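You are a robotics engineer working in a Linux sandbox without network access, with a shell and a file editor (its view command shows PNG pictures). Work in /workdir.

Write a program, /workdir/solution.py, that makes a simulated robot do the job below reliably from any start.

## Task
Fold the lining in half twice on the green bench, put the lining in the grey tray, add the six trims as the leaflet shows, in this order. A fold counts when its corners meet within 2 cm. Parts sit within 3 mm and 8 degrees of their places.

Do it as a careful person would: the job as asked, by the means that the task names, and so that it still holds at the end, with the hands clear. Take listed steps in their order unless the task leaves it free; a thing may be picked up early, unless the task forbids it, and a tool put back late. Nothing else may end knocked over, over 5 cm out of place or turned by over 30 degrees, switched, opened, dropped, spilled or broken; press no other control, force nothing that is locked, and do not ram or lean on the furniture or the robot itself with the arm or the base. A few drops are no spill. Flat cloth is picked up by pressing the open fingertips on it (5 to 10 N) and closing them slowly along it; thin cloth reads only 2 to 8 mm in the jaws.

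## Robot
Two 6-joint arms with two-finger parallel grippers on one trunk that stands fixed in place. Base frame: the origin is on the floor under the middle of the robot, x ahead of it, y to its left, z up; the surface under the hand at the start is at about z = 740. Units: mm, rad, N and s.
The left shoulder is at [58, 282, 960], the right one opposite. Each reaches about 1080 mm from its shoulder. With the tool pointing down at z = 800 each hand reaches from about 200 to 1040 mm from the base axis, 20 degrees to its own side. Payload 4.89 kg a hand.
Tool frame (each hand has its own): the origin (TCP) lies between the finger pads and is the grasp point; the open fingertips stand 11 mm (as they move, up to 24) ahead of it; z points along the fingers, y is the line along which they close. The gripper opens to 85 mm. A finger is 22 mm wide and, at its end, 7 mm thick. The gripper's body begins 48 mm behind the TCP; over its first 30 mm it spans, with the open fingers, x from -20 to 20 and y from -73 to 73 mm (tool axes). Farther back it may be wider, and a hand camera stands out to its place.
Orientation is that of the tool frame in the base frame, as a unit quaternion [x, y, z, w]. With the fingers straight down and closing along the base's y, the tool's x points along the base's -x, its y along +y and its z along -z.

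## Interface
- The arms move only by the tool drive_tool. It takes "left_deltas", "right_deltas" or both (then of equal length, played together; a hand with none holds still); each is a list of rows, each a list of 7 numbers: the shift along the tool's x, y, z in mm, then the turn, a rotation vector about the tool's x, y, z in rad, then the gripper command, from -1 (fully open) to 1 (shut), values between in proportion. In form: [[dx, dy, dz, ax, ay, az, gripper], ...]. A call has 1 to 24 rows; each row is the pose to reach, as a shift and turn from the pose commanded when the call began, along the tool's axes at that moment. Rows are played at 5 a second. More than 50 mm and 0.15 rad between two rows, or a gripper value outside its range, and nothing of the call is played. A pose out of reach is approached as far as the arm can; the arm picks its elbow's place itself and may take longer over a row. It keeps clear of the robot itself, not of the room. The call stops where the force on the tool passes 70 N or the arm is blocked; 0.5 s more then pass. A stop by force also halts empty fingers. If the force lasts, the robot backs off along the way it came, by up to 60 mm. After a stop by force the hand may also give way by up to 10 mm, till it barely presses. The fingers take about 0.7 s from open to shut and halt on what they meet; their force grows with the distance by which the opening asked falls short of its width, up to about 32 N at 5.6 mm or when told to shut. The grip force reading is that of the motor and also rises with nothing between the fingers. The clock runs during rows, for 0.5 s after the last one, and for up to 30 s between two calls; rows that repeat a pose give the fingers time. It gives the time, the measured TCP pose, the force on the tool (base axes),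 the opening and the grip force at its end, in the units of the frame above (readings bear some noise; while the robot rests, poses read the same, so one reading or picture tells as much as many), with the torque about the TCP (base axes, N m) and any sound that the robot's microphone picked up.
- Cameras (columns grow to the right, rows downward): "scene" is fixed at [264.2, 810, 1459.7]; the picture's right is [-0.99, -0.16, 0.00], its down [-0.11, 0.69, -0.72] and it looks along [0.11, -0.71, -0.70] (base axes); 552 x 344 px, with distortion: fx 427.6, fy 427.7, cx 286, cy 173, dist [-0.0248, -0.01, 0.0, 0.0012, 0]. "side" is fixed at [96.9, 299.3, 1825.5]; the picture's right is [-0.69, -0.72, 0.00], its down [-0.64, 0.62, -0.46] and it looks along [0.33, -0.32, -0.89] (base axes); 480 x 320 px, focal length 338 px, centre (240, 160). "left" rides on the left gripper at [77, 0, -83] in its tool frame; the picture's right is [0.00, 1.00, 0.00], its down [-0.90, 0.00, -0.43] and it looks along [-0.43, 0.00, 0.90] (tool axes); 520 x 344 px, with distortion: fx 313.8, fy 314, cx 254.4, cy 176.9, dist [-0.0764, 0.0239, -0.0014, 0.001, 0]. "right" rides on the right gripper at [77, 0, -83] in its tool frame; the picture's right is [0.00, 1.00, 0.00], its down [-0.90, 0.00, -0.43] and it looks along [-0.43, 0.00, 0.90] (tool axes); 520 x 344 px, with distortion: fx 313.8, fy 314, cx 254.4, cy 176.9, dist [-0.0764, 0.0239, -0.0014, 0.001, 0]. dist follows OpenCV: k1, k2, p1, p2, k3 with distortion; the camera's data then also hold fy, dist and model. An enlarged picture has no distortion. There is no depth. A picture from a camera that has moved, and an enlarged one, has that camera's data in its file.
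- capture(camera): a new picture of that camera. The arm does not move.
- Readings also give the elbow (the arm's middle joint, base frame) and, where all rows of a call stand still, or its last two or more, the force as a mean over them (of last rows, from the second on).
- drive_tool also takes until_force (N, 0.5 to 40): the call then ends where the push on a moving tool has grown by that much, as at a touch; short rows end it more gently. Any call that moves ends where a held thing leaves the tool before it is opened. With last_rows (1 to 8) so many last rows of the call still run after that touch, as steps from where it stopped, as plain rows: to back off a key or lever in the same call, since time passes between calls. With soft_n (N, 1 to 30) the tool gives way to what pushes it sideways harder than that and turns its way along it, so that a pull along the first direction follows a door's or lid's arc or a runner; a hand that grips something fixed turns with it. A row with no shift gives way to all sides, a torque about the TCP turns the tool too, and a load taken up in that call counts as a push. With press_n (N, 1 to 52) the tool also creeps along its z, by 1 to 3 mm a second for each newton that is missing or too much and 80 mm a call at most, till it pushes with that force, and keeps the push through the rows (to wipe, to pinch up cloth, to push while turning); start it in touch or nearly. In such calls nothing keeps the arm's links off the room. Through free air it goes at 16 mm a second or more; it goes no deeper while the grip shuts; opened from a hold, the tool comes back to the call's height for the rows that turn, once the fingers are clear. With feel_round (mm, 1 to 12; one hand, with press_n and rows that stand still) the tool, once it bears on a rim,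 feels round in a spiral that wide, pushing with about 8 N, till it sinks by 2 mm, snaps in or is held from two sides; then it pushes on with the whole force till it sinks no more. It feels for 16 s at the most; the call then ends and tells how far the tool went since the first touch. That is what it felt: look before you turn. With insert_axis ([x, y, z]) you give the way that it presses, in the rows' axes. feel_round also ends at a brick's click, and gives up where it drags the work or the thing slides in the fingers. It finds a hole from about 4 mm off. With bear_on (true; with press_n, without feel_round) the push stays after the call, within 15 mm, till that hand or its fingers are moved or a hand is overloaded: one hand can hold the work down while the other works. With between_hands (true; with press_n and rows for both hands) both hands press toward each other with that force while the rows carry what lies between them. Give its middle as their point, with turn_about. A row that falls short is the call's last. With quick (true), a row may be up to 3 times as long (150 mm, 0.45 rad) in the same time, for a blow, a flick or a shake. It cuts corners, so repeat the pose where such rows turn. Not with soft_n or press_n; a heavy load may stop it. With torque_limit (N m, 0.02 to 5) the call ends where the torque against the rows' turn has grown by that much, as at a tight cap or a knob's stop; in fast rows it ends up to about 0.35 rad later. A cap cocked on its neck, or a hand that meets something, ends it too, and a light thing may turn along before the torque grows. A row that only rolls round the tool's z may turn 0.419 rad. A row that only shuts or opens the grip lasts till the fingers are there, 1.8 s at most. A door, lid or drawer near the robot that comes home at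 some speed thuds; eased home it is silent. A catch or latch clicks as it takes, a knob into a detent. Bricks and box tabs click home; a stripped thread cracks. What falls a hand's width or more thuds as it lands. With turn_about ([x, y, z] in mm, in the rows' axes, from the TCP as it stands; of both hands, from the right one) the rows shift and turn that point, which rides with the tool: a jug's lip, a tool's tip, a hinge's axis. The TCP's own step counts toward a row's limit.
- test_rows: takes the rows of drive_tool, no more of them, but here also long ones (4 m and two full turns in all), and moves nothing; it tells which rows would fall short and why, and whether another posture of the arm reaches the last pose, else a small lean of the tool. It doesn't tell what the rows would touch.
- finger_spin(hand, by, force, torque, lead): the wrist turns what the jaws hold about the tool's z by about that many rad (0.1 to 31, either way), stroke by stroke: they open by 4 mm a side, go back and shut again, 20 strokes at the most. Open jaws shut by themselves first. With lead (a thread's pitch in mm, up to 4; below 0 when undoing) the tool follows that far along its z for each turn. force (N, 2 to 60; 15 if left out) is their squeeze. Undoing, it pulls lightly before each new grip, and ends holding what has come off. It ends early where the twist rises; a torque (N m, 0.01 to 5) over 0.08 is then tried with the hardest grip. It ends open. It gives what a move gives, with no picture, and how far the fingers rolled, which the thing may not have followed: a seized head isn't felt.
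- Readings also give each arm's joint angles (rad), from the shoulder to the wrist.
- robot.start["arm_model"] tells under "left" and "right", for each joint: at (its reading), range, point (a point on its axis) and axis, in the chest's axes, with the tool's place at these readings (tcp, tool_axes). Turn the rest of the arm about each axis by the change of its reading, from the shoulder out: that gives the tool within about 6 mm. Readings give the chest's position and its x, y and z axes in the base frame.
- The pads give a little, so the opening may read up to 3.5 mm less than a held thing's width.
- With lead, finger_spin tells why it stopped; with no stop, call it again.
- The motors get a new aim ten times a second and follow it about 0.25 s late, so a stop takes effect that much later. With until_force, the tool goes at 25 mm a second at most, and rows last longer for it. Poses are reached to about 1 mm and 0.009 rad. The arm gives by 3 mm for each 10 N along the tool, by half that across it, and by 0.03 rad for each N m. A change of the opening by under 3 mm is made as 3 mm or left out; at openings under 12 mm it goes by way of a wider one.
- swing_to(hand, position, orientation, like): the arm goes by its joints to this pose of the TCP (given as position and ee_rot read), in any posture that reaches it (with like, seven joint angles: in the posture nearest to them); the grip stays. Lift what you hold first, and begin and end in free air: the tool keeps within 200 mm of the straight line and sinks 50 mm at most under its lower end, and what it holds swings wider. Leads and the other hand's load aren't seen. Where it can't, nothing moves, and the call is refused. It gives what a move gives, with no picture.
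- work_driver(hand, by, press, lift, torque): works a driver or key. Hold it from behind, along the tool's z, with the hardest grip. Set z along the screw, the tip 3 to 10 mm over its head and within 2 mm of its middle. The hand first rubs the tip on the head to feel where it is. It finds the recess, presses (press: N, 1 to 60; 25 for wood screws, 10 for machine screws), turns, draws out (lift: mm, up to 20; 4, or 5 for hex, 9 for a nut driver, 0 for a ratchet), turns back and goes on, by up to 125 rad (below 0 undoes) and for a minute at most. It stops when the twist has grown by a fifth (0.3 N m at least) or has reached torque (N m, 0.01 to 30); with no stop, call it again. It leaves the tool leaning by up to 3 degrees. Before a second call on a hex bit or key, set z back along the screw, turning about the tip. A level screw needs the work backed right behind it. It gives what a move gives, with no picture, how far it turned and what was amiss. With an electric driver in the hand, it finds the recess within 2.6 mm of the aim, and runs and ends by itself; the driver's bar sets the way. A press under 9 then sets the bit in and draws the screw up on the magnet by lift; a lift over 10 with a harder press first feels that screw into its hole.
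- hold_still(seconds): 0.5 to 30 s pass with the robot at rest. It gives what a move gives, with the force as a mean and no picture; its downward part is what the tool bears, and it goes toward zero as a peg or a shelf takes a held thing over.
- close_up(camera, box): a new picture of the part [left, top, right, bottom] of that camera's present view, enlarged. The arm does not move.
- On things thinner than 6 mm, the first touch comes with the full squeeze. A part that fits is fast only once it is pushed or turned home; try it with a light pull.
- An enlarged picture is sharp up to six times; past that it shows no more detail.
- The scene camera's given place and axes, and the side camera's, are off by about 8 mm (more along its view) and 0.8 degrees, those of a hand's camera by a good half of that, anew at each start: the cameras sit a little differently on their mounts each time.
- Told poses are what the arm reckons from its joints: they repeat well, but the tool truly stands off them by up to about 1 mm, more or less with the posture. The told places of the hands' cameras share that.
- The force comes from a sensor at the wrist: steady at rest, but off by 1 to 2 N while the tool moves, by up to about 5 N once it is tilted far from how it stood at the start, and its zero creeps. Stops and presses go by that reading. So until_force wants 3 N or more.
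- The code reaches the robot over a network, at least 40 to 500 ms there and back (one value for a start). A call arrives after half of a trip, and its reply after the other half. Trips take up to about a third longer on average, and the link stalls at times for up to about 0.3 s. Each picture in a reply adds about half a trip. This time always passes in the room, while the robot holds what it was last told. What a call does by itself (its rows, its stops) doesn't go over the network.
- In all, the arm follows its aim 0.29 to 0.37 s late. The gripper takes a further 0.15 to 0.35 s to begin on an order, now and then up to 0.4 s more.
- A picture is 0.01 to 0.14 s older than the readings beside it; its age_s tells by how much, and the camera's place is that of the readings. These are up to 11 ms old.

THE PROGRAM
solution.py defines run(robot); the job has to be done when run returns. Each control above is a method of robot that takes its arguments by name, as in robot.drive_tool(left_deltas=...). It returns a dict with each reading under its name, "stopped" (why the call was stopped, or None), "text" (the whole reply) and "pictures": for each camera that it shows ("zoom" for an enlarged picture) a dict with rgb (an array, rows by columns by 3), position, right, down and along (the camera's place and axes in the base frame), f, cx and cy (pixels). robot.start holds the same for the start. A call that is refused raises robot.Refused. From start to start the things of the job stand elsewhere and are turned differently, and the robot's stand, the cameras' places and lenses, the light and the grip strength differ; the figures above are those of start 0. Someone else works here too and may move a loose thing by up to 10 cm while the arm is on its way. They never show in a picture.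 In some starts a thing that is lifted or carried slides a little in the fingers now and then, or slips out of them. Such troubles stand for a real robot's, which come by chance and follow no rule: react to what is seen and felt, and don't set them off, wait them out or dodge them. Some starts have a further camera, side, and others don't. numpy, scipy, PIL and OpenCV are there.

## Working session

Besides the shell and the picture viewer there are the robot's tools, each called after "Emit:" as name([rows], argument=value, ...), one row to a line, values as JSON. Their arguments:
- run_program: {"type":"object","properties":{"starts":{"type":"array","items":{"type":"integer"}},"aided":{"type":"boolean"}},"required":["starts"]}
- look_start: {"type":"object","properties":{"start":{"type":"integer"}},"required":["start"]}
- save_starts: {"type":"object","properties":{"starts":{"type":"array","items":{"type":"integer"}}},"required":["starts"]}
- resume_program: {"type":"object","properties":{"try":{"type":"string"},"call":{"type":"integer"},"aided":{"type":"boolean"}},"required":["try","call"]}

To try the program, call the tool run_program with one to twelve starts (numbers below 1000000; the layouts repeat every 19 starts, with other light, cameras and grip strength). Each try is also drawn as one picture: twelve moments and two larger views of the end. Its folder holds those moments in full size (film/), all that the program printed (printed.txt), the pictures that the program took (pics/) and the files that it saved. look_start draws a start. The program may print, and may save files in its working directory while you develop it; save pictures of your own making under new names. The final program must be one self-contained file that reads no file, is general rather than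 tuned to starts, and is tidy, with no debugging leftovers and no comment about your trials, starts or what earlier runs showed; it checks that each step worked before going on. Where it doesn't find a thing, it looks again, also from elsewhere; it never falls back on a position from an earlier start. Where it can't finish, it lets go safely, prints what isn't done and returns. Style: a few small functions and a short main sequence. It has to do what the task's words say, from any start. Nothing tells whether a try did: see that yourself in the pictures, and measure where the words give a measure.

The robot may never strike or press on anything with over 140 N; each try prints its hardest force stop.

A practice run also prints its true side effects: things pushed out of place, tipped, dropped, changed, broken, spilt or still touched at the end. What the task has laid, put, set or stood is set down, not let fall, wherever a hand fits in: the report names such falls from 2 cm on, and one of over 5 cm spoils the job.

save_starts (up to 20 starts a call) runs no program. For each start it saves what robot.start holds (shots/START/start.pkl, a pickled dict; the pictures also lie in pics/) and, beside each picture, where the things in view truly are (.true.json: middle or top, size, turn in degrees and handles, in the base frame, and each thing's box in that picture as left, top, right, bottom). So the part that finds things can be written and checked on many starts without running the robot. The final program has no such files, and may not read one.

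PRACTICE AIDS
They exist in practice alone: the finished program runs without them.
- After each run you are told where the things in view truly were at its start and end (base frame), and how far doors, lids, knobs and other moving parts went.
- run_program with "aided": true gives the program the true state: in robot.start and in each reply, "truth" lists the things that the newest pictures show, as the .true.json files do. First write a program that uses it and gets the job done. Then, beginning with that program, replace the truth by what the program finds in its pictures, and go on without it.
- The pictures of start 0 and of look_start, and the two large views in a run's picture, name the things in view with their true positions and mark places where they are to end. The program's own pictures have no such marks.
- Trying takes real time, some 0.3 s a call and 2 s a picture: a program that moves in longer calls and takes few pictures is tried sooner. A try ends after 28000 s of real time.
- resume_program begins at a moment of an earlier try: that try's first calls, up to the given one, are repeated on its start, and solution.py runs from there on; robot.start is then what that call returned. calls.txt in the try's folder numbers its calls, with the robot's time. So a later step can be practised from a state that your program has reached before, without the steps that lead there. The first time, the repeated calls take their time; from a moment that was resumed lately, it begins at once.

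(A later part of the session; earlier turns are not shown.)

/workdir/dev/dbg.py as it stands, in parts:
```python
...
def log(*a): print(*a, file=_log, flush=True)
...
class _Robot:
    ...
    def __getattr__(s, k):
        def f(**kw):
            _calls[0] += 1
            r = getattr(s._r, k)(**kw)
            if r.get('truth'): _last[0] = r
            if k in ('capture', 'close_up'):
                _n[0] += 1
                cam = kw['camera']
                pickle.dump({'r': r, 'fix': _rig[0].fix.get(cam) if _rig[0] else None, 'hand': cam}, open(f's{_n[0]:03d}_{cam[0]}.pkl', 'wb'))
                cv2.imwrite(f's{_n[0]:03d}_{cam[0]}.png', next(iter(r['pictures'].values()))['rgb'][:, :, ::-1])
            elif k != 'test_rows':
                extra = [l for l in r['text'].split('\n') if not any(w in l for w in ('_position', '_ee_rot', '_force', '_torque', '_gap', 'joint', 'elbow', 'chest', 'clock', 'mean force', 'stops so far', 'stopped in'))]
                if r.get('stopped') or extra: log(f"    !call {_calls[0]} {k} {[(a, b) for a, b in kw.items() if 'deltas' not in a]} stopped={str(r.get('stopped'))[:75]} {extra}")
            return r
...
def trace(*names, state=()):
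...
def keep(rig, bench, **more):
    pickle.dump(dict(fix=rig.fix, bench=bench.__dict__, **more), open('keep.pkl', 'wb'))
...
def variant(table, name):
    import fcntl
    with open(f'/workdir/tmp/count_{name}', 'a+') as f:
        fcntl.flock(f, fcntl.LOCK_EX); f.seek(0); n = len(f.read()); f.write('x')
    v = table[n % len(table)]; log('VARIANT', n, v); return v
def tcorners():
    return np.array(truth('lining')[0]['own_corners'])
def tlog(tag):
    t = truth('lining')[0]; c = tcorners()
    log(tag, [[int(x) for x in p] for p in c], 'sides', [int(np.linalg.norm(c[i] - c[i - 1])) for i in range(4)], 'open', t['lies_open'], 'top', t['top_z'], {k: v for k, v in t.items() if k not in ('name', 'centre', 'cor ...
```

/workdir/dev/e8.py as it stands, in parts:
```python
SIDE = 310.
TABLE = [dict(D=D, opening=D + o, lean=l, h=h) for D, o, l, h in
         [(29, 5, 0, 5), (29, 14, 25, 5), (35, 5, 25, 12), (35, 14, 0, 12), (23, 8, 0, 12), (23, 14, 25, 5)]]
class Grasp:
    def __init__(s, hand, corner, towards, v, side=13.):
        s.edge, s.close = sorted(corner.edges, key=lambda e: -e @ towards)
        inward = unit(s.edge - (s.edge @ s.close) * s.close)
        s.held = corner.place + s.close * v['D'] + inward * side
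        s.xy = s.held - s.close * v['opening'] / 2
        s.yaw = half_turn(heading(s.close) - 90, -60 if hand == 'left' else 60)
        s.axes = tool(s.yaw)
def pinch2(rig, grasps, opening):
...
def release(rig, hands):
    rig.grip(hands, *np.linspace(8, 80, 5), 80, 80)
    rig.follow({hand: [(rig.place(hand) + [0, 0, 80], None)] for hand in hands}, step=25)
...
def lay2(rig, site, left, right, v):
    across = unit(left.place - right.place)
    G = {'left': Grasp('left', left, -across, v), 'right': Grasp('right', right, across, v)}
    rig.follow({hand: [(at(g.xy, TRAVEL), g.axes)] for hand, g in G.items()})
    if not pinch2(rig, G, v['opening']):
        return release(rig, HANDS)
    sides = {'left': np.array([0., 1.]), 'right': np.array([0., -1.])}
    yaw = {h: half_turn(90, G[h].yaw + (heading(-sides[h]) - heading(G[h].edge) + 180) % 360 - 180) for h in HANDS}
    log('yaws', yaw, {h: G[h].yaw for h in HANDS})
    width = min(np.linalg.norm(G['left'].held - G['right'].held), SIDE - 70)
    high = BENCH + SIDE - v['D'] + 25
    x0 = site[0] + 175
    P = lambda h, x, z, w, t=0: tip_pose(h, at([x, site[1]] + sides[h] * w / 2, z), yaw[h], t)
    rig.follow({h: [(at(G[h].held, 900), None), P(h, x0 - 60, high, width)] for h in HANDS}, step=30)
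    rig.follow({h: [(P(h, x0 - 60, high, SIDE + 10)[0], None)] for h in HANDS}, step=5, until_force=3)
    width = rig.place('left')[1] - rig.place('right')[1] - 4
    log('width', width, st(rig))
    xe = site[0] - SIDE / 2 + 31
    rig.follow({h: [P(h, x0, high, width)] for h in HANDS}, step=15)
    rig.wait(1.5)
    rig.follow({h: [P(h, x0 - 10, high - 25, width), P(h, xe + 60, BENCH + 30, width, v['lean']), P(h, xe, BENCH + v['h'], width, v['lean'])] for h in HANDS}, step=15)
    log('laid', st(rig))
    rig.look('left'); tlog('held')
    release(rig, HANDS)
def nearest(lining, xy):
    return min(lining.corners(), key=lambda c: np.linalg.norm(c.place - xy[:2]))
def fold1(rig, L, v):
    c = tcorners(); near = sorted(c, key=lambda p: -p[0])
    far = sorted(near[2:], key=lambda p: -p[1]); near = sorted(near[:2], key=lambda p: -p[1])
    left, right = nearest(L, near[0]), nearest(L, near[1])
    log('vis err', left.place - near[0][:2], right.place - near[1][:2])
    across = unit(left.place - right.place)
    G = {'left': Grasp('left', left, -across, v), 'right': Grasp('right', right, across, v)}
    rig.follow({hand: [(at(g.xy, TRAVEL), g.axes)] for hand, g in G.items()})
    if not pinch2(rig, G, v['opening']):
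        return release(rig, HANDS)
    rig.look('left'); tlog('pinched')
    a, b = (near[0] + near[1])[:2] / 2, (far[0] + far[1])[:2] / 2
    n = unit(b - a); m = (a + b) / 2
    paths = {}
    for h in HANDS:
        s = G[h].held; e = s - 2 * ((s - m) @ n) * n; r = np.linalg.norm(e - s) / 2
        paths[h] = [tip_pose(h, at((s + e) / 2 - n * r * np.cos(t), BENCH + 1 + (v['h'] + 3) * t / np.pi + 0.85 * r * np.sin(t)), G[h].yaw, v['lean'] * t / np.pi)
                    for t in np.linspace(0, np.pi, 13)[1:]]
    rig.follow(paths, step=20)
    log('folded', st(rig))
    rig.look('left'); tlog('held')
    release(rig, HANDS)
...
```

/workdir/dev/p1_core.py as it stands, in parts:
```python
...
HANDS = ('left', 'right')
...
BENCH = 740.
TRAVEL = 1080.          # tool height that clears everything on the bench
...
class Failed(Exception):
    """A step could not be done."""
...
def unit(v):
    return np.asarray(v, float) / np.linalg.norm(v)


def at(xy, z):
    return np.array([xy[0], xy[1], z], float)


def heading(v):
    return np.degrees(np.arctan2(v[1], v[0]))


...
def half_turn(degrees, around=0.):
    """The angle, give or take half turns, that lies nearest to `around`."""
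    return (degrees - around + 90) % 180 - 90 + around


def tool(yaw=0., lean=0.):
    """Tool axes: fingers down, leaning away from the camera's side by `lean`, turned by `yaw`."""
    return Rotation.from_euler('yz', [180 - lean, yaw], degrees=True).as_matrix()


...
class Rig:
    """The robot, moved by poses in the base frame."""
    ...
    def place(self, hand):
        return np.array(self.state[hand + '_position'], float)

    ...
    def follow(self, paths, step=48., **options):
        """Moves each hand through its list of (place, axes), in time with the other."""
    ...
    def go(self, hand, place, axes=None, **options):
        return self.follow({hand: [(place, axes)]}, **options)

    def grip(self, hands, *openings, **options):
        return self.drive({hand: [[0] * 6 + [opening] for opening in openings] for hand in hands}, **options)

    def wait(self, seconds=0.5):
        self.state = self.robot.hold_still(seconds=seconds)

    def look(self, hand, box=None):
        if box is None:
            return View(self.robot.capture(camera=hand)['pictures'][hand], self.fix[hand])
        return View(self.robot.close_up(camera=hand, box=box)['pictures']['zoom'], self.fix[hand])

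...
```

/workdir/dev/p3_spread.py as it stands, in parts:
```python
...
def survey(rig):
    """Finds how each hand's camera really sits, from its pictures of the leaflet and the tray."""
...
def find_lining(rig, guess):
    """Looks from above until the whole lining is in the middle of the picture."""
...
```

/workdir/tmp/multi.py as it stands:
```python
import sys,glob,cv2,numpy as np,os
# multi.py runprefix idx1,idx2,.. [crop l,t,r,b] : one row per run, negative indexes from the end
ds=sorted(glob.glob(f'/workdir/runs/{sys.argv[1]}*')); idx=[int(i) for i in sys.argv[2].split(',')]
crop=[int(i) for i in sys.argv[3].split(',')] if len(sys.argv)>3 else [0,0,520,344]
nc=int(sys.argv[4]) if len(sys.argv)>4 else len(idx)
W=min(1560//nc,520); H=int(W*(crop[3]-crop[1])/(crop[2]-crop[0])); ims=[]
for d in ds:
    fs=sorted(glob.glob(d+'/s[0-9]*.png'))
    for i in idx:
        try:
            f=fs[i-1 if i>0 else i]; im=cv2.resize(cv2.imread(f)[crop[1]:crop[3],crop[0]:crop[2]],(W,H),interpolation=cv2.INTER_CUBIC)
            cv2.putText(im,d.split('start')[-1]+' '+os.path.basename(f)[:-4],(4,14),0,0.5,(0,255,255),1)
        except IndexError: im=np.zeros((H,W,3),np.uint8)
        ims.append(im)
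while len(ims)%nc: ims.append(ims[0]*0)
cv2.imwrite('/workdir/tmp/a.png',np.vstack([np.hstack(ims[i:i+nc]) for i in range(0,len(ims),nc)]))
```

```bash
cd /workdir; tmp/lg 011 'LAID|FOLD|ERR|SLID|pinch|width|vis err|held'; python3 tmp/multi.py 011 17,-2,-1 110,10,390,270 6
```

```text
== 011_start0
VARIANT 2 {'D': 35, 'opening': 40, 'lean': 25, 'h': 12}
[48-52 s15 t72 r68] pinch -> True l[ 372.4 -242.4 765.3] g1.9/31.7 r[ 486. -402.1 765.2] g1.9/27.5
width 286.0 l[ 519.2 -19.1 1063.7] g1.9/32.2 r[ 519.5 -309.1 1064. ] g1.9/28.6
held [[561, -325, 743], [564, -18, 741], [282, -7, 752], [282, -320, 754]] sides [279, 307, 282, 313] open 0.91 top 768.0 
LAID [[561, -325, 743], [564, -18, 741], [259, -8, 754], [256, -320, 754]] sides [305, 307, 305, 312] open 0.97 top 755.0 
vis err [-2.9 -1.4] [-2.5 0.2]
[68-72 s17 t126 r159] pinch -> True l[528.7 -33.2 765.3] g2.7/5.0 r[ 525.7 -310.9 765. ] g1.9/26.6
pinched [[525, -323, 742], [530, -19, 743], [263, -8, 754], [260, -320, 754]] sides [265, 304, 267, 312] open 0.91 top 758.0 
held [[287, -317, 755], [298, -13, 755], [263, -8, 754], [260, -320, 754]] sides [27, 304, 35, 312] open 0.49 top 769.0 
FOLD1 [[294, -321, 748], [311, -10, 744], [259, -8, 751], [261, -320, 754]] sides [33, 311, 52, 312] open 0.49 top 757.0 
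ERR [52. -2.] [33. -1.]
SLID [[297, -313, 748], [300, -1, 744], [248, -1, 751], [262, -314, 754]] sides [35, 312, 52, 313] open 0.49 top 757.0 
== 011_start19
VARIANT 5 {'D': 23, 'opening': 37, 'lean': 25, 'h': 5}
[48-52 s15 t73 r63] pinch -> False l[ 372.9 -228.1 765.4] g1.7/18.1 r[ 499.6 -401.4 765.2] g0.0/8.7
LAID [[380, -401, 741], [317, -346, 741], [356, -229, 741], [510, -418, 741]] sides [131, 83, 123, 243] open 0.35 top 790.0 
vis err [ 24.6 -40.8] [-0.4 2. ]
 !call 64 drive_tool [] stopped=None ['left hand out of reach, approached as far as the arm can: row 15 (row 15: the arm would meet the other arm; short by 45.0 mm and 0.
 !call 65 drive_tool [] stopped=None ['left hand out of reach, approached as far as the arm can: row 1 (row 1: the arm would meet the other arm; short by 41.0 mm and 0.05
 !call 67 drive_tool [('press_n', 7)] stopped=stopped in row 10 (right hand): the arm was blocked (forearm on the other a ['the left wrist leant on something, up to 70 N'
 !call 68 drive_tool [] stopped=None ['the left wrist leant on something, up to 10 N', 'hardest press of base, trunk or arm so far: 77 N']
[64-68 s17 t104 r92] pinch -> False l[ 403.1 -290.9 1045.2] g0.0/29.0 r[ 501.1 -394.7 1030. ] g0.0/30.2
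 !call 69 drive_tool [] stopped=None ['hardest press of base, trunk or arm so far: 77 N']
 !call 70 drive_tool [] stopped=None ['the left wrist leant on something, up to 5 N', 'hardest press of base, trunk or arm so far: 77 N']
 !call 71 drive_tool [] stopped=None ['the left wrist leant on something, up to 6 N', 'hardest press of base, trunk or arm so far: 77 N']
 !call 72 drive_tool [] stopped=None ['hardest press of base, trunk or arm so far: 77 N']
 !call 73 hold_still [('seconds', 0.5)] stopped=None ['hardest press of base, trunk or arm so far: 77 N']
 !call 75 drive_tool [] stopped=None ['hardest press of base, trunk or arm so far: 77 N']
 !call 76 hold_still [('seconds', 0.5)] stopped=None ['hardest press of base, trunk or arm so far: 77 N']
FOLD1 [[380, -401, 741], [317, -346, 741], [356, -229, 741], [510, -418, 741]] sides [131, 83, 123, 243] open 0.35 top 790.0 
ERR [ -39. -117.] [-130. 17.]
 !call 78 drive_tool [] stopped=None ['hardest press of base, trunk or arm so far: 77 N']
 !call 79 drive_tool [('press_n', 2)] stopped=None ['hardest press of base, trunk or arm so far: 77 N']
 !call 80 drive_tool [('press_n', 2)] stopped=None ['hardest press of base, trunk or arm so far: 77 N']
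 !call 81 drive_tool [] stopped=None ['hardest press of base, trunk or arm so far: 77 N']
 !call 82 drive_tool [] stopped=None ['hardest press of base, trunk or arm so far: 77 N']
 !call 83 drive_tool [] stopped=None ['hardest press of base, trunk or arm so far: 77 N']
 !call 84 drive_tool [] stopped=None ['hardest press of base, trunk or arm so far: 77 N']
 !call 85 hold_still [('seconds', 0.5)] stopped=None ['hardest press of base, trunk or arm so far: 77 N']
 !call 87 drive_tool [] stopped=None ['hardest press of base, trunk or arm so far: 77 N']
 !call 88 hold_still [('seconds', 0.5)] stopped=None ['hardest press of base, trunk or arm so far: 77 N']
SLID [[376, -400, 741], [313, -341, 741], [356, -229, 741], [510, -418, 741]] sides [135, 86, 119, 243] open 0.36 top 790.0 
== 011_start38
VARIANT 1 {'D': 29, 'opening': 43, 'lean': 25, 'h': 5}
[48-52 s15 t70 r66] pinch -> True l[ 375.7 -234.2 765.6] g1.5/7.0 r[ 492.2 -402. 765.6] g2.2/4.0
width 276.0 l[ 520.3 -24. 1070.2] g1.5/6.3 r[ 519.7 -304. 1070. ] g2.2/3.7
held [[562, -309, 744], [551, 1, 741], [309, -10, 742], [280, -309, 747]] sides [282, 310, 242, 300] open 0.86 top 762.0 
LAID [[562, -309, 744], [551, 1, 741], [302, 0, 748], [297, -309, 745]] sides [265, 310, 249, 309] open 0.88 top 770.0 
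vis err [-0.7 -0.9] [0.9 1.2]
[68-72 s17 t117 r149] pinch -> True l[524.4 -15. 765.6] g2.2/3.5 r[ 533. -295.8 765.9] g2.2/4.1
pinched [[532, -296, 756], [524, -4, 740], [294, 2, 754], [303, -310, 745]] sides [229, 292, 230, 312] open 0.79 top 766.0 
held [[321, -298, 762], [332, -5, 747], [284, 2, 755], [301, -308, 744]] sides [28, 293, 49, 310] open 0.42 top 762.0 
FOLD1 [[346, -295, 755], [331, -6, 745], [263, -7, 760], [303, -310, 743]] sides [47, 289, 69, 306] open 0.42 top 762.0 
ERR [68. 1.] [43. 15.]
SLID [[346, -295, 755], [330, -5, 745], [263, -7, 760], [303, -310, 743]] sides [47, 290, 68, 306] open 0.42 top 762.0 
== 011_start57
VARIANT 4 {'D': 23, 'opening': 31, 'lean': 0, 'h': 12}
[48-52 s15 t70 r64] pinch -> False l[ 371.6 -227.2 765.1] g0.0/24.2 r[ 496.9 -401.8 765.1] g0.0/24.7
LAID [[380, -401, 741], [317, -346, 741], [364, -207, 741], [501, -427, 741]] sides [123, 83, 146, 259] open 0.37 top 790.0 
vis err [ 23.2 -45.3] [-3.6 1.9]
 !call 64 drive_tool [] stopped=None ['left hand out of reach, approached as far as the arm can: row 15 (row 15: the arm would meet the other arm; short by 43.0 mm and 0.
 !call 65 drive_tool [] stopped=None ['left hand out of reach, approached as far as the arm can: row 1 (row 1: the arm would meet the other arm; short by 37.0 mm and 0.05
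 !call 67 drive_tool [('press_n', 7)] stopped=stopped in row 12 (left hand): the arm was blocked (hand on the other arm); ['the left wrist leant on something, up to 81 N'
 !call 68 drive_tool [] stopped=None ['hardest press of base, trunk or arm so far: 81 N']
[64-68 s17 t102 r97] pinch -> False l[ 400.2 -297.2 1039.9] g0.0/24.2 r[ 488. -400.1 1019.6] g0.0/24.0
 !call 69 drive_tool [] stopped=None ['hardest press of base, trunk or arm so far: 81 N']
 !call 70 drive_tool [] stopped=None ['the left wrist leant on something, up to 4 N', 'hardest press of base, trunk or arm so far: 81 N']
 !call 71 drive_tool [] stopped=None ['the left wrist leant on something, up to 5 N', 'hardest press of base, trunk or arm so far: 81 N']
 !call 72 drive_tool [] stopped=None ['hardest press of base, trunk or arm so far: 81 N']
 !call 73 hold_still [('seconds', 0.5)] stopped=None ['hardest press of base, trunk or arm so far: 81 N']
 !call 75 drive_tool [] stopped=None ['hardest press of base, trunk or arm so far: 81 N']
 !call 76 hold_still [('seconds', 0.5)] stopped=None ['hardest press of base, trunk or arm so far: 81 N']
FOLD1 [[380, -401, 741], [317, -346, 741], [364, -207, 741], [501, -427, 741]] sides [123, 83, 146, 259] open 0.37 top 790.0 
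ERR [ -47. -139.] [-121. 26.]
 !call 78 drive_tool [] stopped=None ['hardest press of base, trunk or arm so far: 81 N']
 !call 79 drive_tool [('press_n', 5)] stopped=None ['hardest press of base, trunk or arm so far: 81 N']
 !call 80 drive_tool [('press_n', 5)] stopped=None ['hardest press of base, trunk or arm so far: 81 N']
 !call 81 drive_tool [] stopped=None ['hardest press of base, trunk or arm so far: 81 N']
 !call 82 drive_tool [] stopped=None ['hardest press of base, trunk or arm so far: 81 N']
 !call 83 drive_tool [] stopped=None ['hardest press of base, trunk or arm so far: 81 N']
 !call 84 drive_tool [] stopped=None ['hardest press of base, trunk or arm so far: 81 N']
 !call 85 hold_still [('seconds', 0.5)] stopped=None ['hardest press of base, trunk or arm so far: 81 N']
 !call 87 drive_tool [] stopped=None ['hardest press of base, trunk or arm so far: 81 N']
 !call 88 hold_still [('seconds', 0.5)] stopped=None ['hardest press of base, trunk or arm so far: 81 N']
SLID [[373, -399, 741], [307, -342, 741], [365, -206, 741], [501, -427, 741]] sides [131, 87, 147, 259] open 0.38 top 789.0 
== 011_start76
VARIANT 3 {'D': 35, 'opening': 49, 'lean': 0, 'h': 12}
[48-52 s15 t76 r73] pinch -> True l[ 371.8 -242. 765.2] g4.1/2.5 r[ 485.2 -402. 765.4] g5.3/4.3
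width 286.59999999999997 l[ 519.7 -18.6 1064. ] g2.0/23.1 r[ 519.4 -309.2 1064.3] g2.0/22.5
held [[549, -328, 741], [554, -19, 741], [282, -10, 752], [282, -321, 755]] sides [267, 309, 272, 311] open 0.87 top 769.0 
LAID [[549, -329, 741], [554, -19, 741], [286, -10, 743], [287, -322, 744]] sides [262, 310, 268, 312] open 0.88 top 754.0 
vis err [-3.1 -0.8] [-2.5 2.6]
[68-72 s17 t127 r163] pinch -> True l[517.2 -34.3 765.2] g4.1/4.0 r[ 513.3 -314.8 765.2] g3.6/4.4
pinched [[515, -328, 743], [519, -21, 743], [290, -10, 742], [292, -322, 744]] sides [223, 307, 229, 312] open 0.82 top 758.0 
held [[318, -322, 757], [330, -14, 757], [290, -10, 742], [291, -322, 744]] sides [29, 308, 42, 312] open 0.46 top 771.0 
FOLD1 [[322, -325, 748], [335, -12, 744], [290, -10, 742], [291, -322, 744]] sides [31, 313, 45, 312] open 0.46 top 756.0 
ERR [45. -2.] [31. -3.]
SLID [[326, -318, 747], [324, -3, 744], [279, -4, 742], [294, -317, 744]] sides [32, 315, 45, 313] open 0.46 top 755.0 
== 011_start95
VARIANT 0 {'D': 29, 'opening': 34, 'lean': 0, 'h': 5}
[48-52 s15 t83 r71] pinch -> True l[ 374.1 -235.4 764.9] g1.6/37.0 r[ 491.5 -402.6 765.1] g1.9/19.3
width 273.40000000000003 l[ 520.4 -25.2 1069.9] g1.6/37.0 r[ 519.9 -302.6 1069.5] g1.9/19.3
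held [[563, -298, 741], [527, 10, 741], [306, -11, 741], [282, -312, 747]] sides [281, 310, 221, 302] open 0.83 top 769.0 
LAID [[563, -299, 742], [527, 10, 741], [316, -9, 746], [298, -312, 743]] sides [265, 311, 211, 303] open 0.84 top 775.0 
vis err [-2.4 -3.2] [-1.2 1.1]
[68-72 s17 t136 r156] pinch -> True l[499.5 -11.5 764.9] g1.9/16.8 r[ 533.4 -288.2 765.3] g1.9/25.1
pinched [[535, -300, 741], [497, 5, 741], [305, -5, 751], [303, -314, 743]] sides [232, 307, 192, 309] open 0.79 top 771.0 
held [[340, -312, 747], [332, -5, 747], [304, -5, 753], [307, -314, 743]] sides [33, 307, 28, 309] open 0.45 top 769.0 
FOLD1 [[351, -314, 744], [334, -3, 743], [286, -8, 752], [306, -315, 743]] sides [45, 311, 49, 307] open 0.45 top 766.0 
ERR [48. 5.] [45. 1.]
SLID [[351, -314, 744], [334, -3, 744], [286, -8, 752], [306, -315, 743]] sides [45, 311, 48, 307] open 0.45 top 766.0 
```

View /workdir/tmp/a.png

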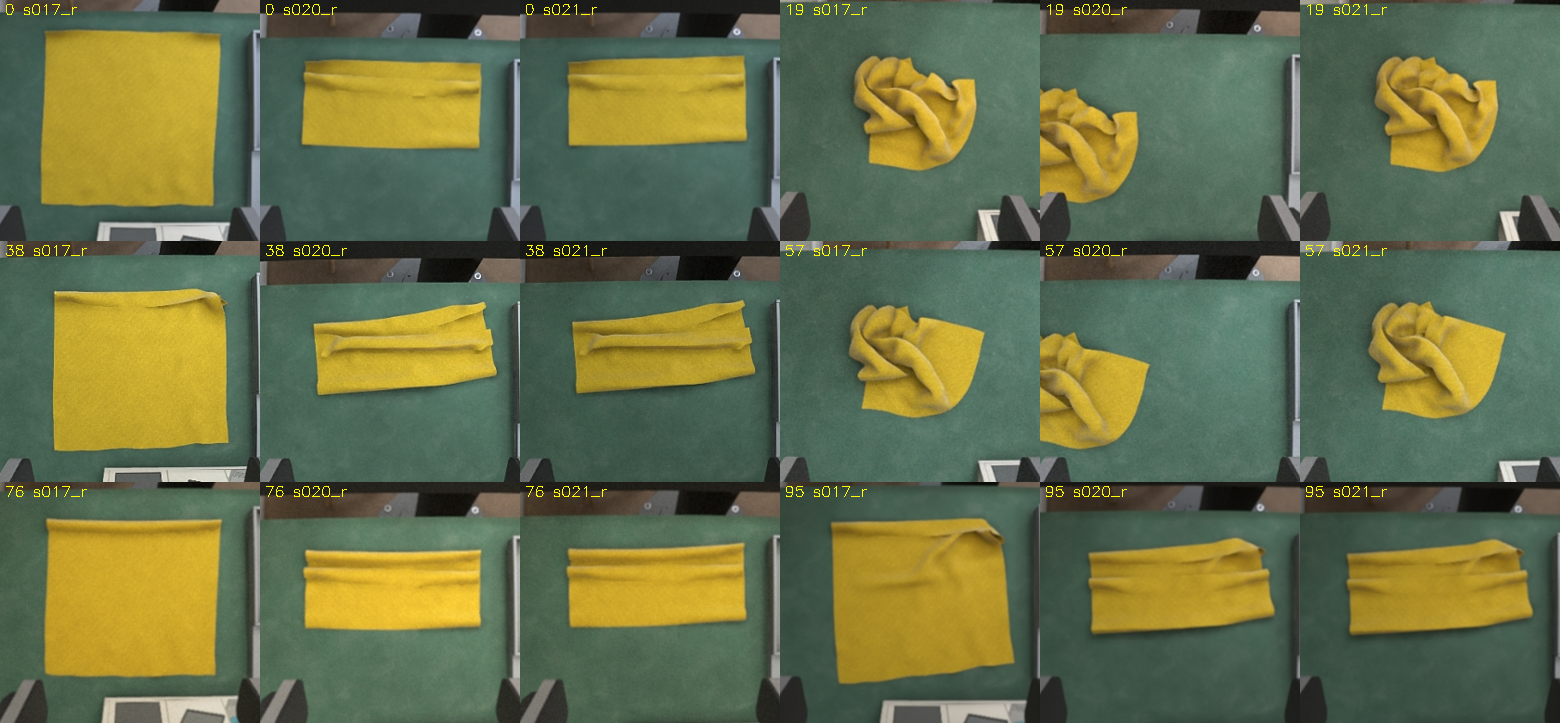

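```bash
cd /workdir; python3 - <<'E'
s=open('dev/dbg.py').read()
s=s.replace("'stops so far', 'stopped in'","'stops so far', 'stopped in', 'hardest press'")
open('dev/dbg.py','w').write(s)
e=open('dev/e8.py').read()
a=e.index('class Grasp'); b=e.index('def fold1')
body=e[a:b]
body=body.replace("x0 = site[0] + 175","x0 = site[0] - 175").replace("x0 - 60","x0 + 80").replace("xe = site[0] - SIDE / 2 + 31","xe = site[0] + SIDE / 2 - 40")
body=body.replace("P(h, x0 - 10, high - 25, width), P(h, xe + 60, BENCH + 30, width, v['lean']), P(h, xe, BENCH + v['h'], width, v['lean'])","P(h, x0 + 10, high - 25, width), P(h, xe - 60, BENCH + 30, width), P(h, xe, BENCH + 10, width)")
body=body.replace("        return release(rig, HANDS)\n","        release(rig, HANDS); raise Failed('pinch')\n").replace("    rig.look('left'); tlog('held')\n","")
open('dev/e9.py','w').write('''SIDE = 310.
TABLE = [dict(D=36, opening=42, mid=m, off=o, sp=sp, way=w) for m, o, sp, w in
         [(40, 0, 22, 1), (40, -25, 40, 1), (44, -45, 22, -1), (36, 0, 40, -1), (44, -25, 30, 1), (40, -60, 15, 1)]]
'''+body+'''
class G0: pass
def grasp(xy, yaw, close=(0, 0)):
    g = G0(); g.xy, g.axes, g.close, g.yaw = np.array(xy), tool(yaw), np.array(close, float), yaw; return g
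def drape(rig, G, ends, way, length, drag=45):
    """lift straight up, then lay down moving along way, the tips ending at ends"""
    high = BENCH + 25 + length + 20
    S = {h: ends[h] - way * (length + drag) for h in G}
    rig.follow({h: [(at(rig.place(h), high), None)] for h in G}, step=15)
    rig.follow({h: [(at(S[h], high), None)] for h in G}, step=15)
    rig.wait(1.5)
    rig.follow({h: [(at(S[h] + way * 10, high - 20), None), (at(ends[h] - way * 45, BENCH + 55), None), (at(ends[h], BENCH + 35), None)] for h in G}, step=15)
    release(rig, list(G))
def errs(tag):
    c = tcorners(); tlog(tag); log('ERR', (c[1] - c[2]), (c[0] - c[3]), 'all', [int(np.linalg.norm(c[i] - c[j])) for i in range(4) for j in range(i)])
trace('find_lining', state=('pinch2', 'release'))
def run(robot):
    v = variant(TABLE, 'e9')
    rig = Rig(robot)
    bench = survey(rig); keep(rig, bench)
    site = np.array([415., -164.])
    L = find_lining(rig, np.array([420., -340.]))
    c = tcorners()
    lay2(rig, site, nearest(L, c[2]), nearest(L, c[3]), v)
    L = find_lining(rig, site); tlog('LAID')
    c = tcorners()[:, :2]
    across = unit(c[1] - c[0]); G = {}
    for h, n, f, s in (('left', c[1], c[2], -1), ('right', c[0], c[3], 1)):
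        d = unit(f - n); G[h] = grasp(n + d * 155 + across * s * 13, half_turn(heading(d) - 90, 60 * s))
    rig.follow({hand: [(at(g.xy, TRAVEL), g.axes)] for hand, g in G.items()})
    if not pinch2(rig, G, v['mid']): release(rig, HANDS); return
    way = np.array([across[1], -across[0]])
    drape(rig, G, {h: G[h].xy + way * 95 for h in G}, way, 135)
    L = find_lining(rig, site + [30, 0]); errs('FOLD1')
    c = tcorners()[:, :2]; l, r = (c[1] + c[2]) / 2, (c[0] + c[3]) / 2
    across = unit(l - r); way = np.array([across[1], -across[0]])
    G = {'right': grasp((l + r) / 2 + way * (77 + v['off']), half_turn(heading(across) - 90))}
    if not pinch2(rig, G, v['mid']): release(rig, G); return
    drape(rig, G, {'right': G['right'].xy + across * 70}, across, 135)
    L = find_lining(rig, site + [30, 0]); errs('FOLD2')
    t = L.outline @ across; spine = L.outline[np.abs((L.outline - L.centre) @ way) < 15]; spine = spine[(spine - L.centre) @ across > 0].mean(0)
    opening = v['sp'] + 10
    G = {'right': grasp(spine - across * (v['sp'] - opening / 2), half_turn(heading(across) - 90), -across)}
    if not pinch2(rig, G, opening): release(rig, G); return
    w = v['way']; end = np.array([360, 170 + w * (78 - v['sp'])]); S = end - [0, w * 150]
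    rig.follow({'right': [(at(rig.place('right'), 990), None), (at(S, 990), tool())]}, step=20)
    rig.wait(1.5); rig.look('right'); tlog('HANG')
    rig.follow({'right': [(at(S, 940), None), (at(S + [0, w * 10], 905), None), (at(end - [0, w * 20], 805), None), (at(end, 785), None)]}, step=15)
    rig.grip(['right'], 10, 20, 30, 40, 50, 50, 50); rig.go('right', rig.place('right') + [0, 0, 100], step=20)
    L = find_lining(rig, np.array([360., 170.])); errs('TRAY')
''')
E
rm -f tmp/count_e9; dev/mk e9
```

```text
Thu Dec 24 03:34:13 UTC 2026
```

Emit:
run_program(starts=[0,19,38,57,76,95], aided=true)

```text
start 0: the program ran to its end; ended at 233 s after 112 calls; force stops 0; side effects: none; picture: runs/012_start0/film.png
truly, at the start (base frame, mm): lining middle [407.0, -355.0, 753.0], its own corners [[380.0, -401.0, 741.0], [317.0, -346.0, 741.0], [361.0, -203.0, 741.0], [522.0, -417.0, 741.0]], 38% lying open; green bench top [620.0, 125.0, 740.0], turned 90.0 degrees; grey tray top [360.0, 170.0, 746.0], turned -90.0 degrees; small webbing roll middle [540.0, 433.0, 761.0], turned -9.0 degrees; small thread cone middle [466.0, 446.0, 788.0], turned -84.0 degrees; zip tape roll middle [418.0, 368.0, 764.0], turned -84.0 degrees; wound bobbin middle [406.0, 421.0, 755.0], turned 35.0 degrees; wound bobbin middle [357.0, 361.0, 755.0], turned -50.0 degrees; strap buckle middle [247.0, 392.0, 755.0], turned 75.0 degrees; tray leaflet middle [690.0, -10.0, 873.0], turned -90.0 degrees; grey tray middle [420.0, 170.0, 774.0], turned -90.0 degrees; trims board middle [400.0, 401.0, 747.0], turned -84.0 degrees; roll of pouch cloth middle [854.0, -400.0, 782.0], turned -180.0 degrees
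truly, at the end (base frame, mm): lining middle [365.0, 174.0, 758.0], its own corners [[364.0, 206.0, 767.0], [329.0, 221.0, 790.0], [331.0, 117.0, 747.0], [354.0, 69.0, 747.0]], 23% lying open; green bench top [620.0, 125.0, 740.0], turned 90.0 degrees; grey tray top [360.0, 170.0, 746.0], turned -90.0 degrees; small webbing roll middle [540.0, 433.0, 761.0], turned -9.0 degrees; small thread cone middle [466.0, 446.0, 788.0], turned -84.0 degrees; zip tape roll middle [418.0, 368.0, 764.0], turned -84.0 degrees; wound bobbin middle [406.0, 421.0, 755.0], turned 35.0 degrees; wound bobbin middle [357.0, 361.0, 755.0], turned -50.0 degrees; strap buckle middle [247.0, 392.0, 755.0], turned 75.0 degrees; trims board middle [400.0, 401.0, 747.0], turned -84.0 degrees; grey tray middle [420.0, 170.0, 774.0], turned -90.0 degrees; tray leaflet middle [690.0, -10.0, 873.0], turned -90.0 degrees

start 19: the program ran to its end; ended at 225 s after 111 calls; force stops 0; side effects: none; picture: runs/012_start19/film.png
truly, at the start (base frame, mm): lining middle [407.0, -355.0, 753.0], its own corners [[380.0, -401.0, 741.0], [317.0, -346.0, 741.0], [362.0, -203.0, 741.0], [522.0, -416.0, 741.0]], 38% lying open; green bench top [620.0, 125.0, 740.0], turned 90.0 degrees; grey tray top [360.0, 170.0, 746.0], turned -90.0 degrees; small webbing roll middle [540.0, 433.0, 761.0], turned -9.0 degrees; small thread cone middle [465.0, 446.0, 788.0], turned -84.0 degrees; zip tape roll middle [418.0, 368.0, 764.0], turned -84.0 degrees; wound bobbin middle [406.0, 421.0, 755.0], turned 35.0 degrees; wound bobbin middle [357.0, 361.0, 755.0], turned -50.0 degrees; strap buckle middle [247.0, 392.0, 755.0], turned 75.0 degrees; tray leaflet middle [690.0, -10.0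, 873.0], turned -90.0 degrees; trims board middle [399.0, 401.0, 747.0], turned -84.0 degrees; grey tray middle [420.0, 170.0, 774.0], turned -90.0 degrees; roll of pouch cloth middle [854.0, -400.0, 782.0], turned -180.0 degrees
truly, at the end (base frame, mm): lining middle [376.0, 110.0, 760.0], its own corners [[260.0, 128.0, 747.0], [313.0, 118.0, 747.0], [379.0, -22.0, 741.0], [402.0, -26.0, 742.0]], 33% lying open; green bench top [620.0, 125.0, 740.0], turned 90.0 degrees; grey tray top [360.0, 170.0, 746.0], turned -90.0 degrees; small webbing roll middle [540.0, 433.0, 761.0], turned -9.0 degrees; small thread cone middle [465.0, 446.0, 788.0], turned -84.0 degrees; zip tape roll middle [418.0, 368.0, 764.0], turned -84.0 degrees; wound bobbin middle [406.0, 421.0, 755.0], turned 35.0 degrees; wound bobbin middle [357.0, 361.0, 755.0], turned -50.0 degrees; strap buckle middle [247.0, 392.0, 755.0], turned 75.0 degrees; trims board middle [399.0, 401.0, 747.0], turned -84.0 degrees; grey tray middle [420.0, 170.0, 774.0], turned -90.0 degrees; tray leaflet middle [690.0, -10.0, 873.0], turned -90.0 degrees

start 38: the program ran to its end; ended at 214 s after 111 calls; force stops 0; side effects: none; picture: runs/012_start38/film.png
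truly, at the start (base frame, mm): lining middle [407.0, -355.0, 753.0], its own corners [[380.0, -401.0, 741.0], [317.0, -346.0, 741.0], [361.0, -203.0, 741.0], [522.0, -417.0, 741.0]], 38% lying open; green bench top [620.0, 125.0, 740.0], turned 90.0 degrees; grey tray top [360.0, 170.0, 746.0], turned -90.0 degrees; small webbing roll middle [540.0, 433.0, 761.0], turned -9.0 degrees; small thread cone middle [466.0, 446.0, 788.0], turned -84.0 degrees; zip tape roll middle [418.0, 368.0, 764.0], turned -84.0 degrees; wound bobbin middle [406.0, 421.0, 755.0], turned 35.0 degrees; wound bobbin middle [357.0, 361.0, 755.0], turned -50.0 degrees; strap buckle middle [247.0, 392.0, 755.0], turned 75.0 degrees; grey tray middle [420.0, 170.0, 774.0], turned -90.0 degrees; tray leaflet middle [690.0, -10.0, 873.0], turned -90.0 degrees; trims board middle [400.0, 401.0, 747.0], turned -84.0 degrees
truly, at the end (base frame, mm): lining middle [357.0, 154.0, 756.0], its own corners [[279.0, 76.0, 747.0], [333.0, 117.0, 750.0], [336.0, 71.0, 747.0], [316.0, 62.0, 747.0]], 25% lying open; green bench top [620.0, 125.0, 740.0], turned 90.0 degrees; grey tray top [360.0, 170.0, 746.0], turned -90.0 degrees; small webbing roll middle [540.0, 433.0, 761.0], turned -9.0 degrees; small thread cone middle [466.0, 446.0, 788.0], turned -84.0 degrees; zip tape roll middle [418.0, 368.0, 764.0], turned -84.0 degrees; wound bobbin middle [406.0, 421.0, 755.0], turned 35.0 degrees; wound bobbin middle [357.0, 361.0, 755.0], turned -50.0 degrees; strap buckle middle [247.0, 392.0, 755.0], turned 75.0 degrees; trims board middle [400.0, 401.0, 747.0], turned -84.0 degrees; grey tray middle [420.0, 170.0, 774.0], turned -90.0 degrees; tray leaflet middle [690.0, -10.0, 873.0], turned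 -90.0 degrees

start 57: the program ran to its end; ended at 206 s after 103 calls; force stops 0; side effects: none; picture: runs/012_start57/film.png
truly, at the start (base frame, mm): lining middle [407.0, -355.0, 753.0], its own corners [[380.0, -401.0, 741.0], [317.0, -346.0, 741.0], [361.0, -203.0, 741.0], [522.0, -417.0, 741.0]], 38% lying open; green bench top [620.0, 125.0, 740.0], turned 90.0 degrees; grey tray top [360.0, 170.0, 746.0], turned -90.0 degrees; small webbing roll middle [540.0, 433.0, 761.0], turned -9.0 degrees; small thread cone middle [466.0, 446.0, 788.0], turned -84.0 degrees; zip tape roll middle [418.0, 368.0, 764.0], turned -84.0 degrees; wound bobbin middle [406.0, 421.0, 755.0], turned 35.0 degrees; wound bobbin middle [357.0, 361.0, 755.0], turned -50.0 degrees; strap buckle middle [247.0, 392.0, 755.0], turned 75.0 degrees; grey tray middle [420.0, 170.0, 774.0], turned -90.0 degrees; tray leaflet middle [690.0, -10.0, 873.0], turned -90.0 degrees; trims board middle [400.0, 401.0, 747.0], turned -84.0 degrees; roll of pouch cloth middle [854.0, -400.0, 782.0], turned -180.0 degrees
truly, at the end (base frame, mm): lining middle [440.0, -185.0, 748.0], its own corners [[351.0, -233.0, 747.0], [359.0, -207.0, 747.0], [459.0, -119.0, 741.0], [446.0, -296.0, 749.0]], 27% lying open; green bench top [620.0, 125.0, 740.0], turned 90.0 degrees; grey tray top [360.0, 170.0, 746.0], turned -90.0 degrees; small webbing roll middle [540.0, 433.0, 761.0], turned -9.0 degrees; small thread cone middle [466.0, 446.0, 788.0], turned -84.0 degrees; zip tape roll middle [418.0, 368.0, 764.0], turned -84.0 degrees; wound bobbin middle [406.0, 421.0, 755.0], turned 35.0 degrees; wound bobbin middle [357.0, 361.0, 755.0], turned -50.0 degrees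; strap buckle middle [247.0, 392.0, 755.0], turned 75.0 degrees; tray leaflet middle [690.0, -10.0, 873.0], turned -90.0 degrees; grey tray middle [420.0, 170.0, 774.0], turned -90.0 degrees; trims board middle [400.0, 401.0, 747.0], turned -84.0 degrees

start 76: the program ran to its end; ended at 249 s after 111 calls; force stops 0; side effects: none; picture: runs/012_start76/film.png
truly, at the start (base frame, mm): lining middle [407.0, -355.0, 753.0], its own corners [[380.0, -401.0, 741.0], [317.0, -346.0, 741.0], [361.0, -203.0, 741.0], [522.0, -417.0, 741.0]], 38% lying open; green bench top [620.0, 125.0, 740.0], turned 90.0 degrees; grey tray top [360.0, 170.0, 746.0], turned -90.0 degrees; small webbing roll middle [540.0, 433.0, 761.0], turned -9.0 degrees; small thread cone middle [466.0, 446.0, 788.0], turned -84.0 degrees; zip tape roll middle [418.0, 368.0, 764.0], turned -84.0 degrees; wound bobbin middle [406.0, 421.0, 755.0], turned 35.0 degrees; wound bobbin middle [357.0, 361.0, 755.0], turned -50.0 degrees; strap buckle middle [247.0, 392.0, 755.0], turned 75.0 degrees; tray leaflet middle [690.0, -10.0, 873.0], turned -90.0 degrees; grey tray middle [420.0, 170.0, 774.0], turned -90.0 degrees; trims board middle [400.0, 401.0, 747.0], turned -84.0 degrees; roll of pouch cloth middle [854.0, -400.0, 782.0], turned -180.0 degrees
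truly, at the end (base frame, mm): lining middle [365.0, 130.0, 758.0], its own corners [[261.0, 84.0, 747.0], [297.0, 86.0, 754.0], [379.0, 243.0, 758.0], [361.0, -9.0, 742.0]], 34% lying open; green bench top [620.0, 125.0, 740.0], turned 90.0 degrees; grey tray top [360.0, 170.0, 746.0], turned -90.0 degrees; small webbing roll middle [540.0, 433.0, 761.0], turned -9.0 degrees; small thread cone middle [466.0, 446.0, 788.0], turned -84.0 degrees; zip tape roll middle [418.0, 368.0, 764.0], turned -84.0 degrees; wound bobbin middle [406.0, 421.0, 755.0], turned 35.0 degrees; wound bobbin middle [357.0, 361.0, 755.0], turned -50.0 degrees; strap buckle middle [247.0, 392.0, 755.0], turned 75.0 degrees; trims board middle [400.0, 401.0, 747.0], turned -84.0 degrees; grey tray middle [420.0, 170.0, 774.0], turned -90.0 degrees; tray leaflet middle [690.0, -10.0, 873.0], turned -90.0 degrees

start 95: the program ran to its end; ended at 248 s after 111 calls; force stops 0; side effects: none; picture: runs/012_start95/film.png
truly, at the start (base frame, mm): lining middle [407.0, -355.0, 753.0], its own corners [[380.0, -401.0, 741.0], [317.0, -346.0, 741.0], [361.0, -203.0, 741.0], [522.0, -417.0, 741.0]], 38% lying open; green bench top [620.0, 125.0, 740.0], turned 90.0 degrees; grey tray top [360.0, 170.0, 746.0], turned -90.0 degrees; small webbing roll middle [540.0, 433.0, 761.0], turned -9.0 degrees; small thread cone middle [466.0, 446.0, 788.0], turned -84.0 degrees; zip tape roll middle [418.0, 368.0, 764.0], turned -84.0 degrees; wound bobbin middle [406.0, 421.0, 755.0], turned 35.0 degrees; wound bobbin middle [357.0, 361.0, 755.0], turned -50.0 degrees; strap buckle middle [247.0, 392.0, 755.0], turned 75.0 degrees; tray leaflet middle [690.0, -10.0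, 873.0], turned -90.0 degrees; grey tray middle [420.0, 170.0, 774.0], turned -90.0 degrees; trims board middle [400.0, 401.0, 747.0], turned -84.0 degrees
truly, at the end (base frame, mm): lining middle [361.0, 173.0, 752.0], its own corners [[291.0, 93.0, 747.0], [353.0, 169.0, 746.0], [274.0, 108.0, 747.0], [298.0, 92.0, 747.0]], 26% lying open; green bench top [620.0, 125.0, 740.0], turned 90.0 degrees; grey tray top [360.0, 170.0, 746.0], turned -90.0 degrees; small webbing roll middle [540.0, 433.0, 761.0], turned -9.0 degrees; small thread cone middle [466.0, 446.0, 788.0], turned -84.0 degrees; zip tape roll middle [418.0, 368.0, 764.0], turned -84.0 degrees; wound bobbin middle [406.0, 421.0, 755.0], turned 35.0 degrees; wound bobbin middle [357.0, 361.0, 755.0], turned -50.0 degrees; strap buckle middle [247.0, 392.0, 755.0], turned 75.0 degrees; trims board middle [400.0, 401.0, 747.0], turned -84.0 degrees; grey tray middle [420.0, 170.0, 774.0], turned -90.0 degrees; tray leaflet middle [690.0, -10.0, 873.0], turned -90.0 degrees
```

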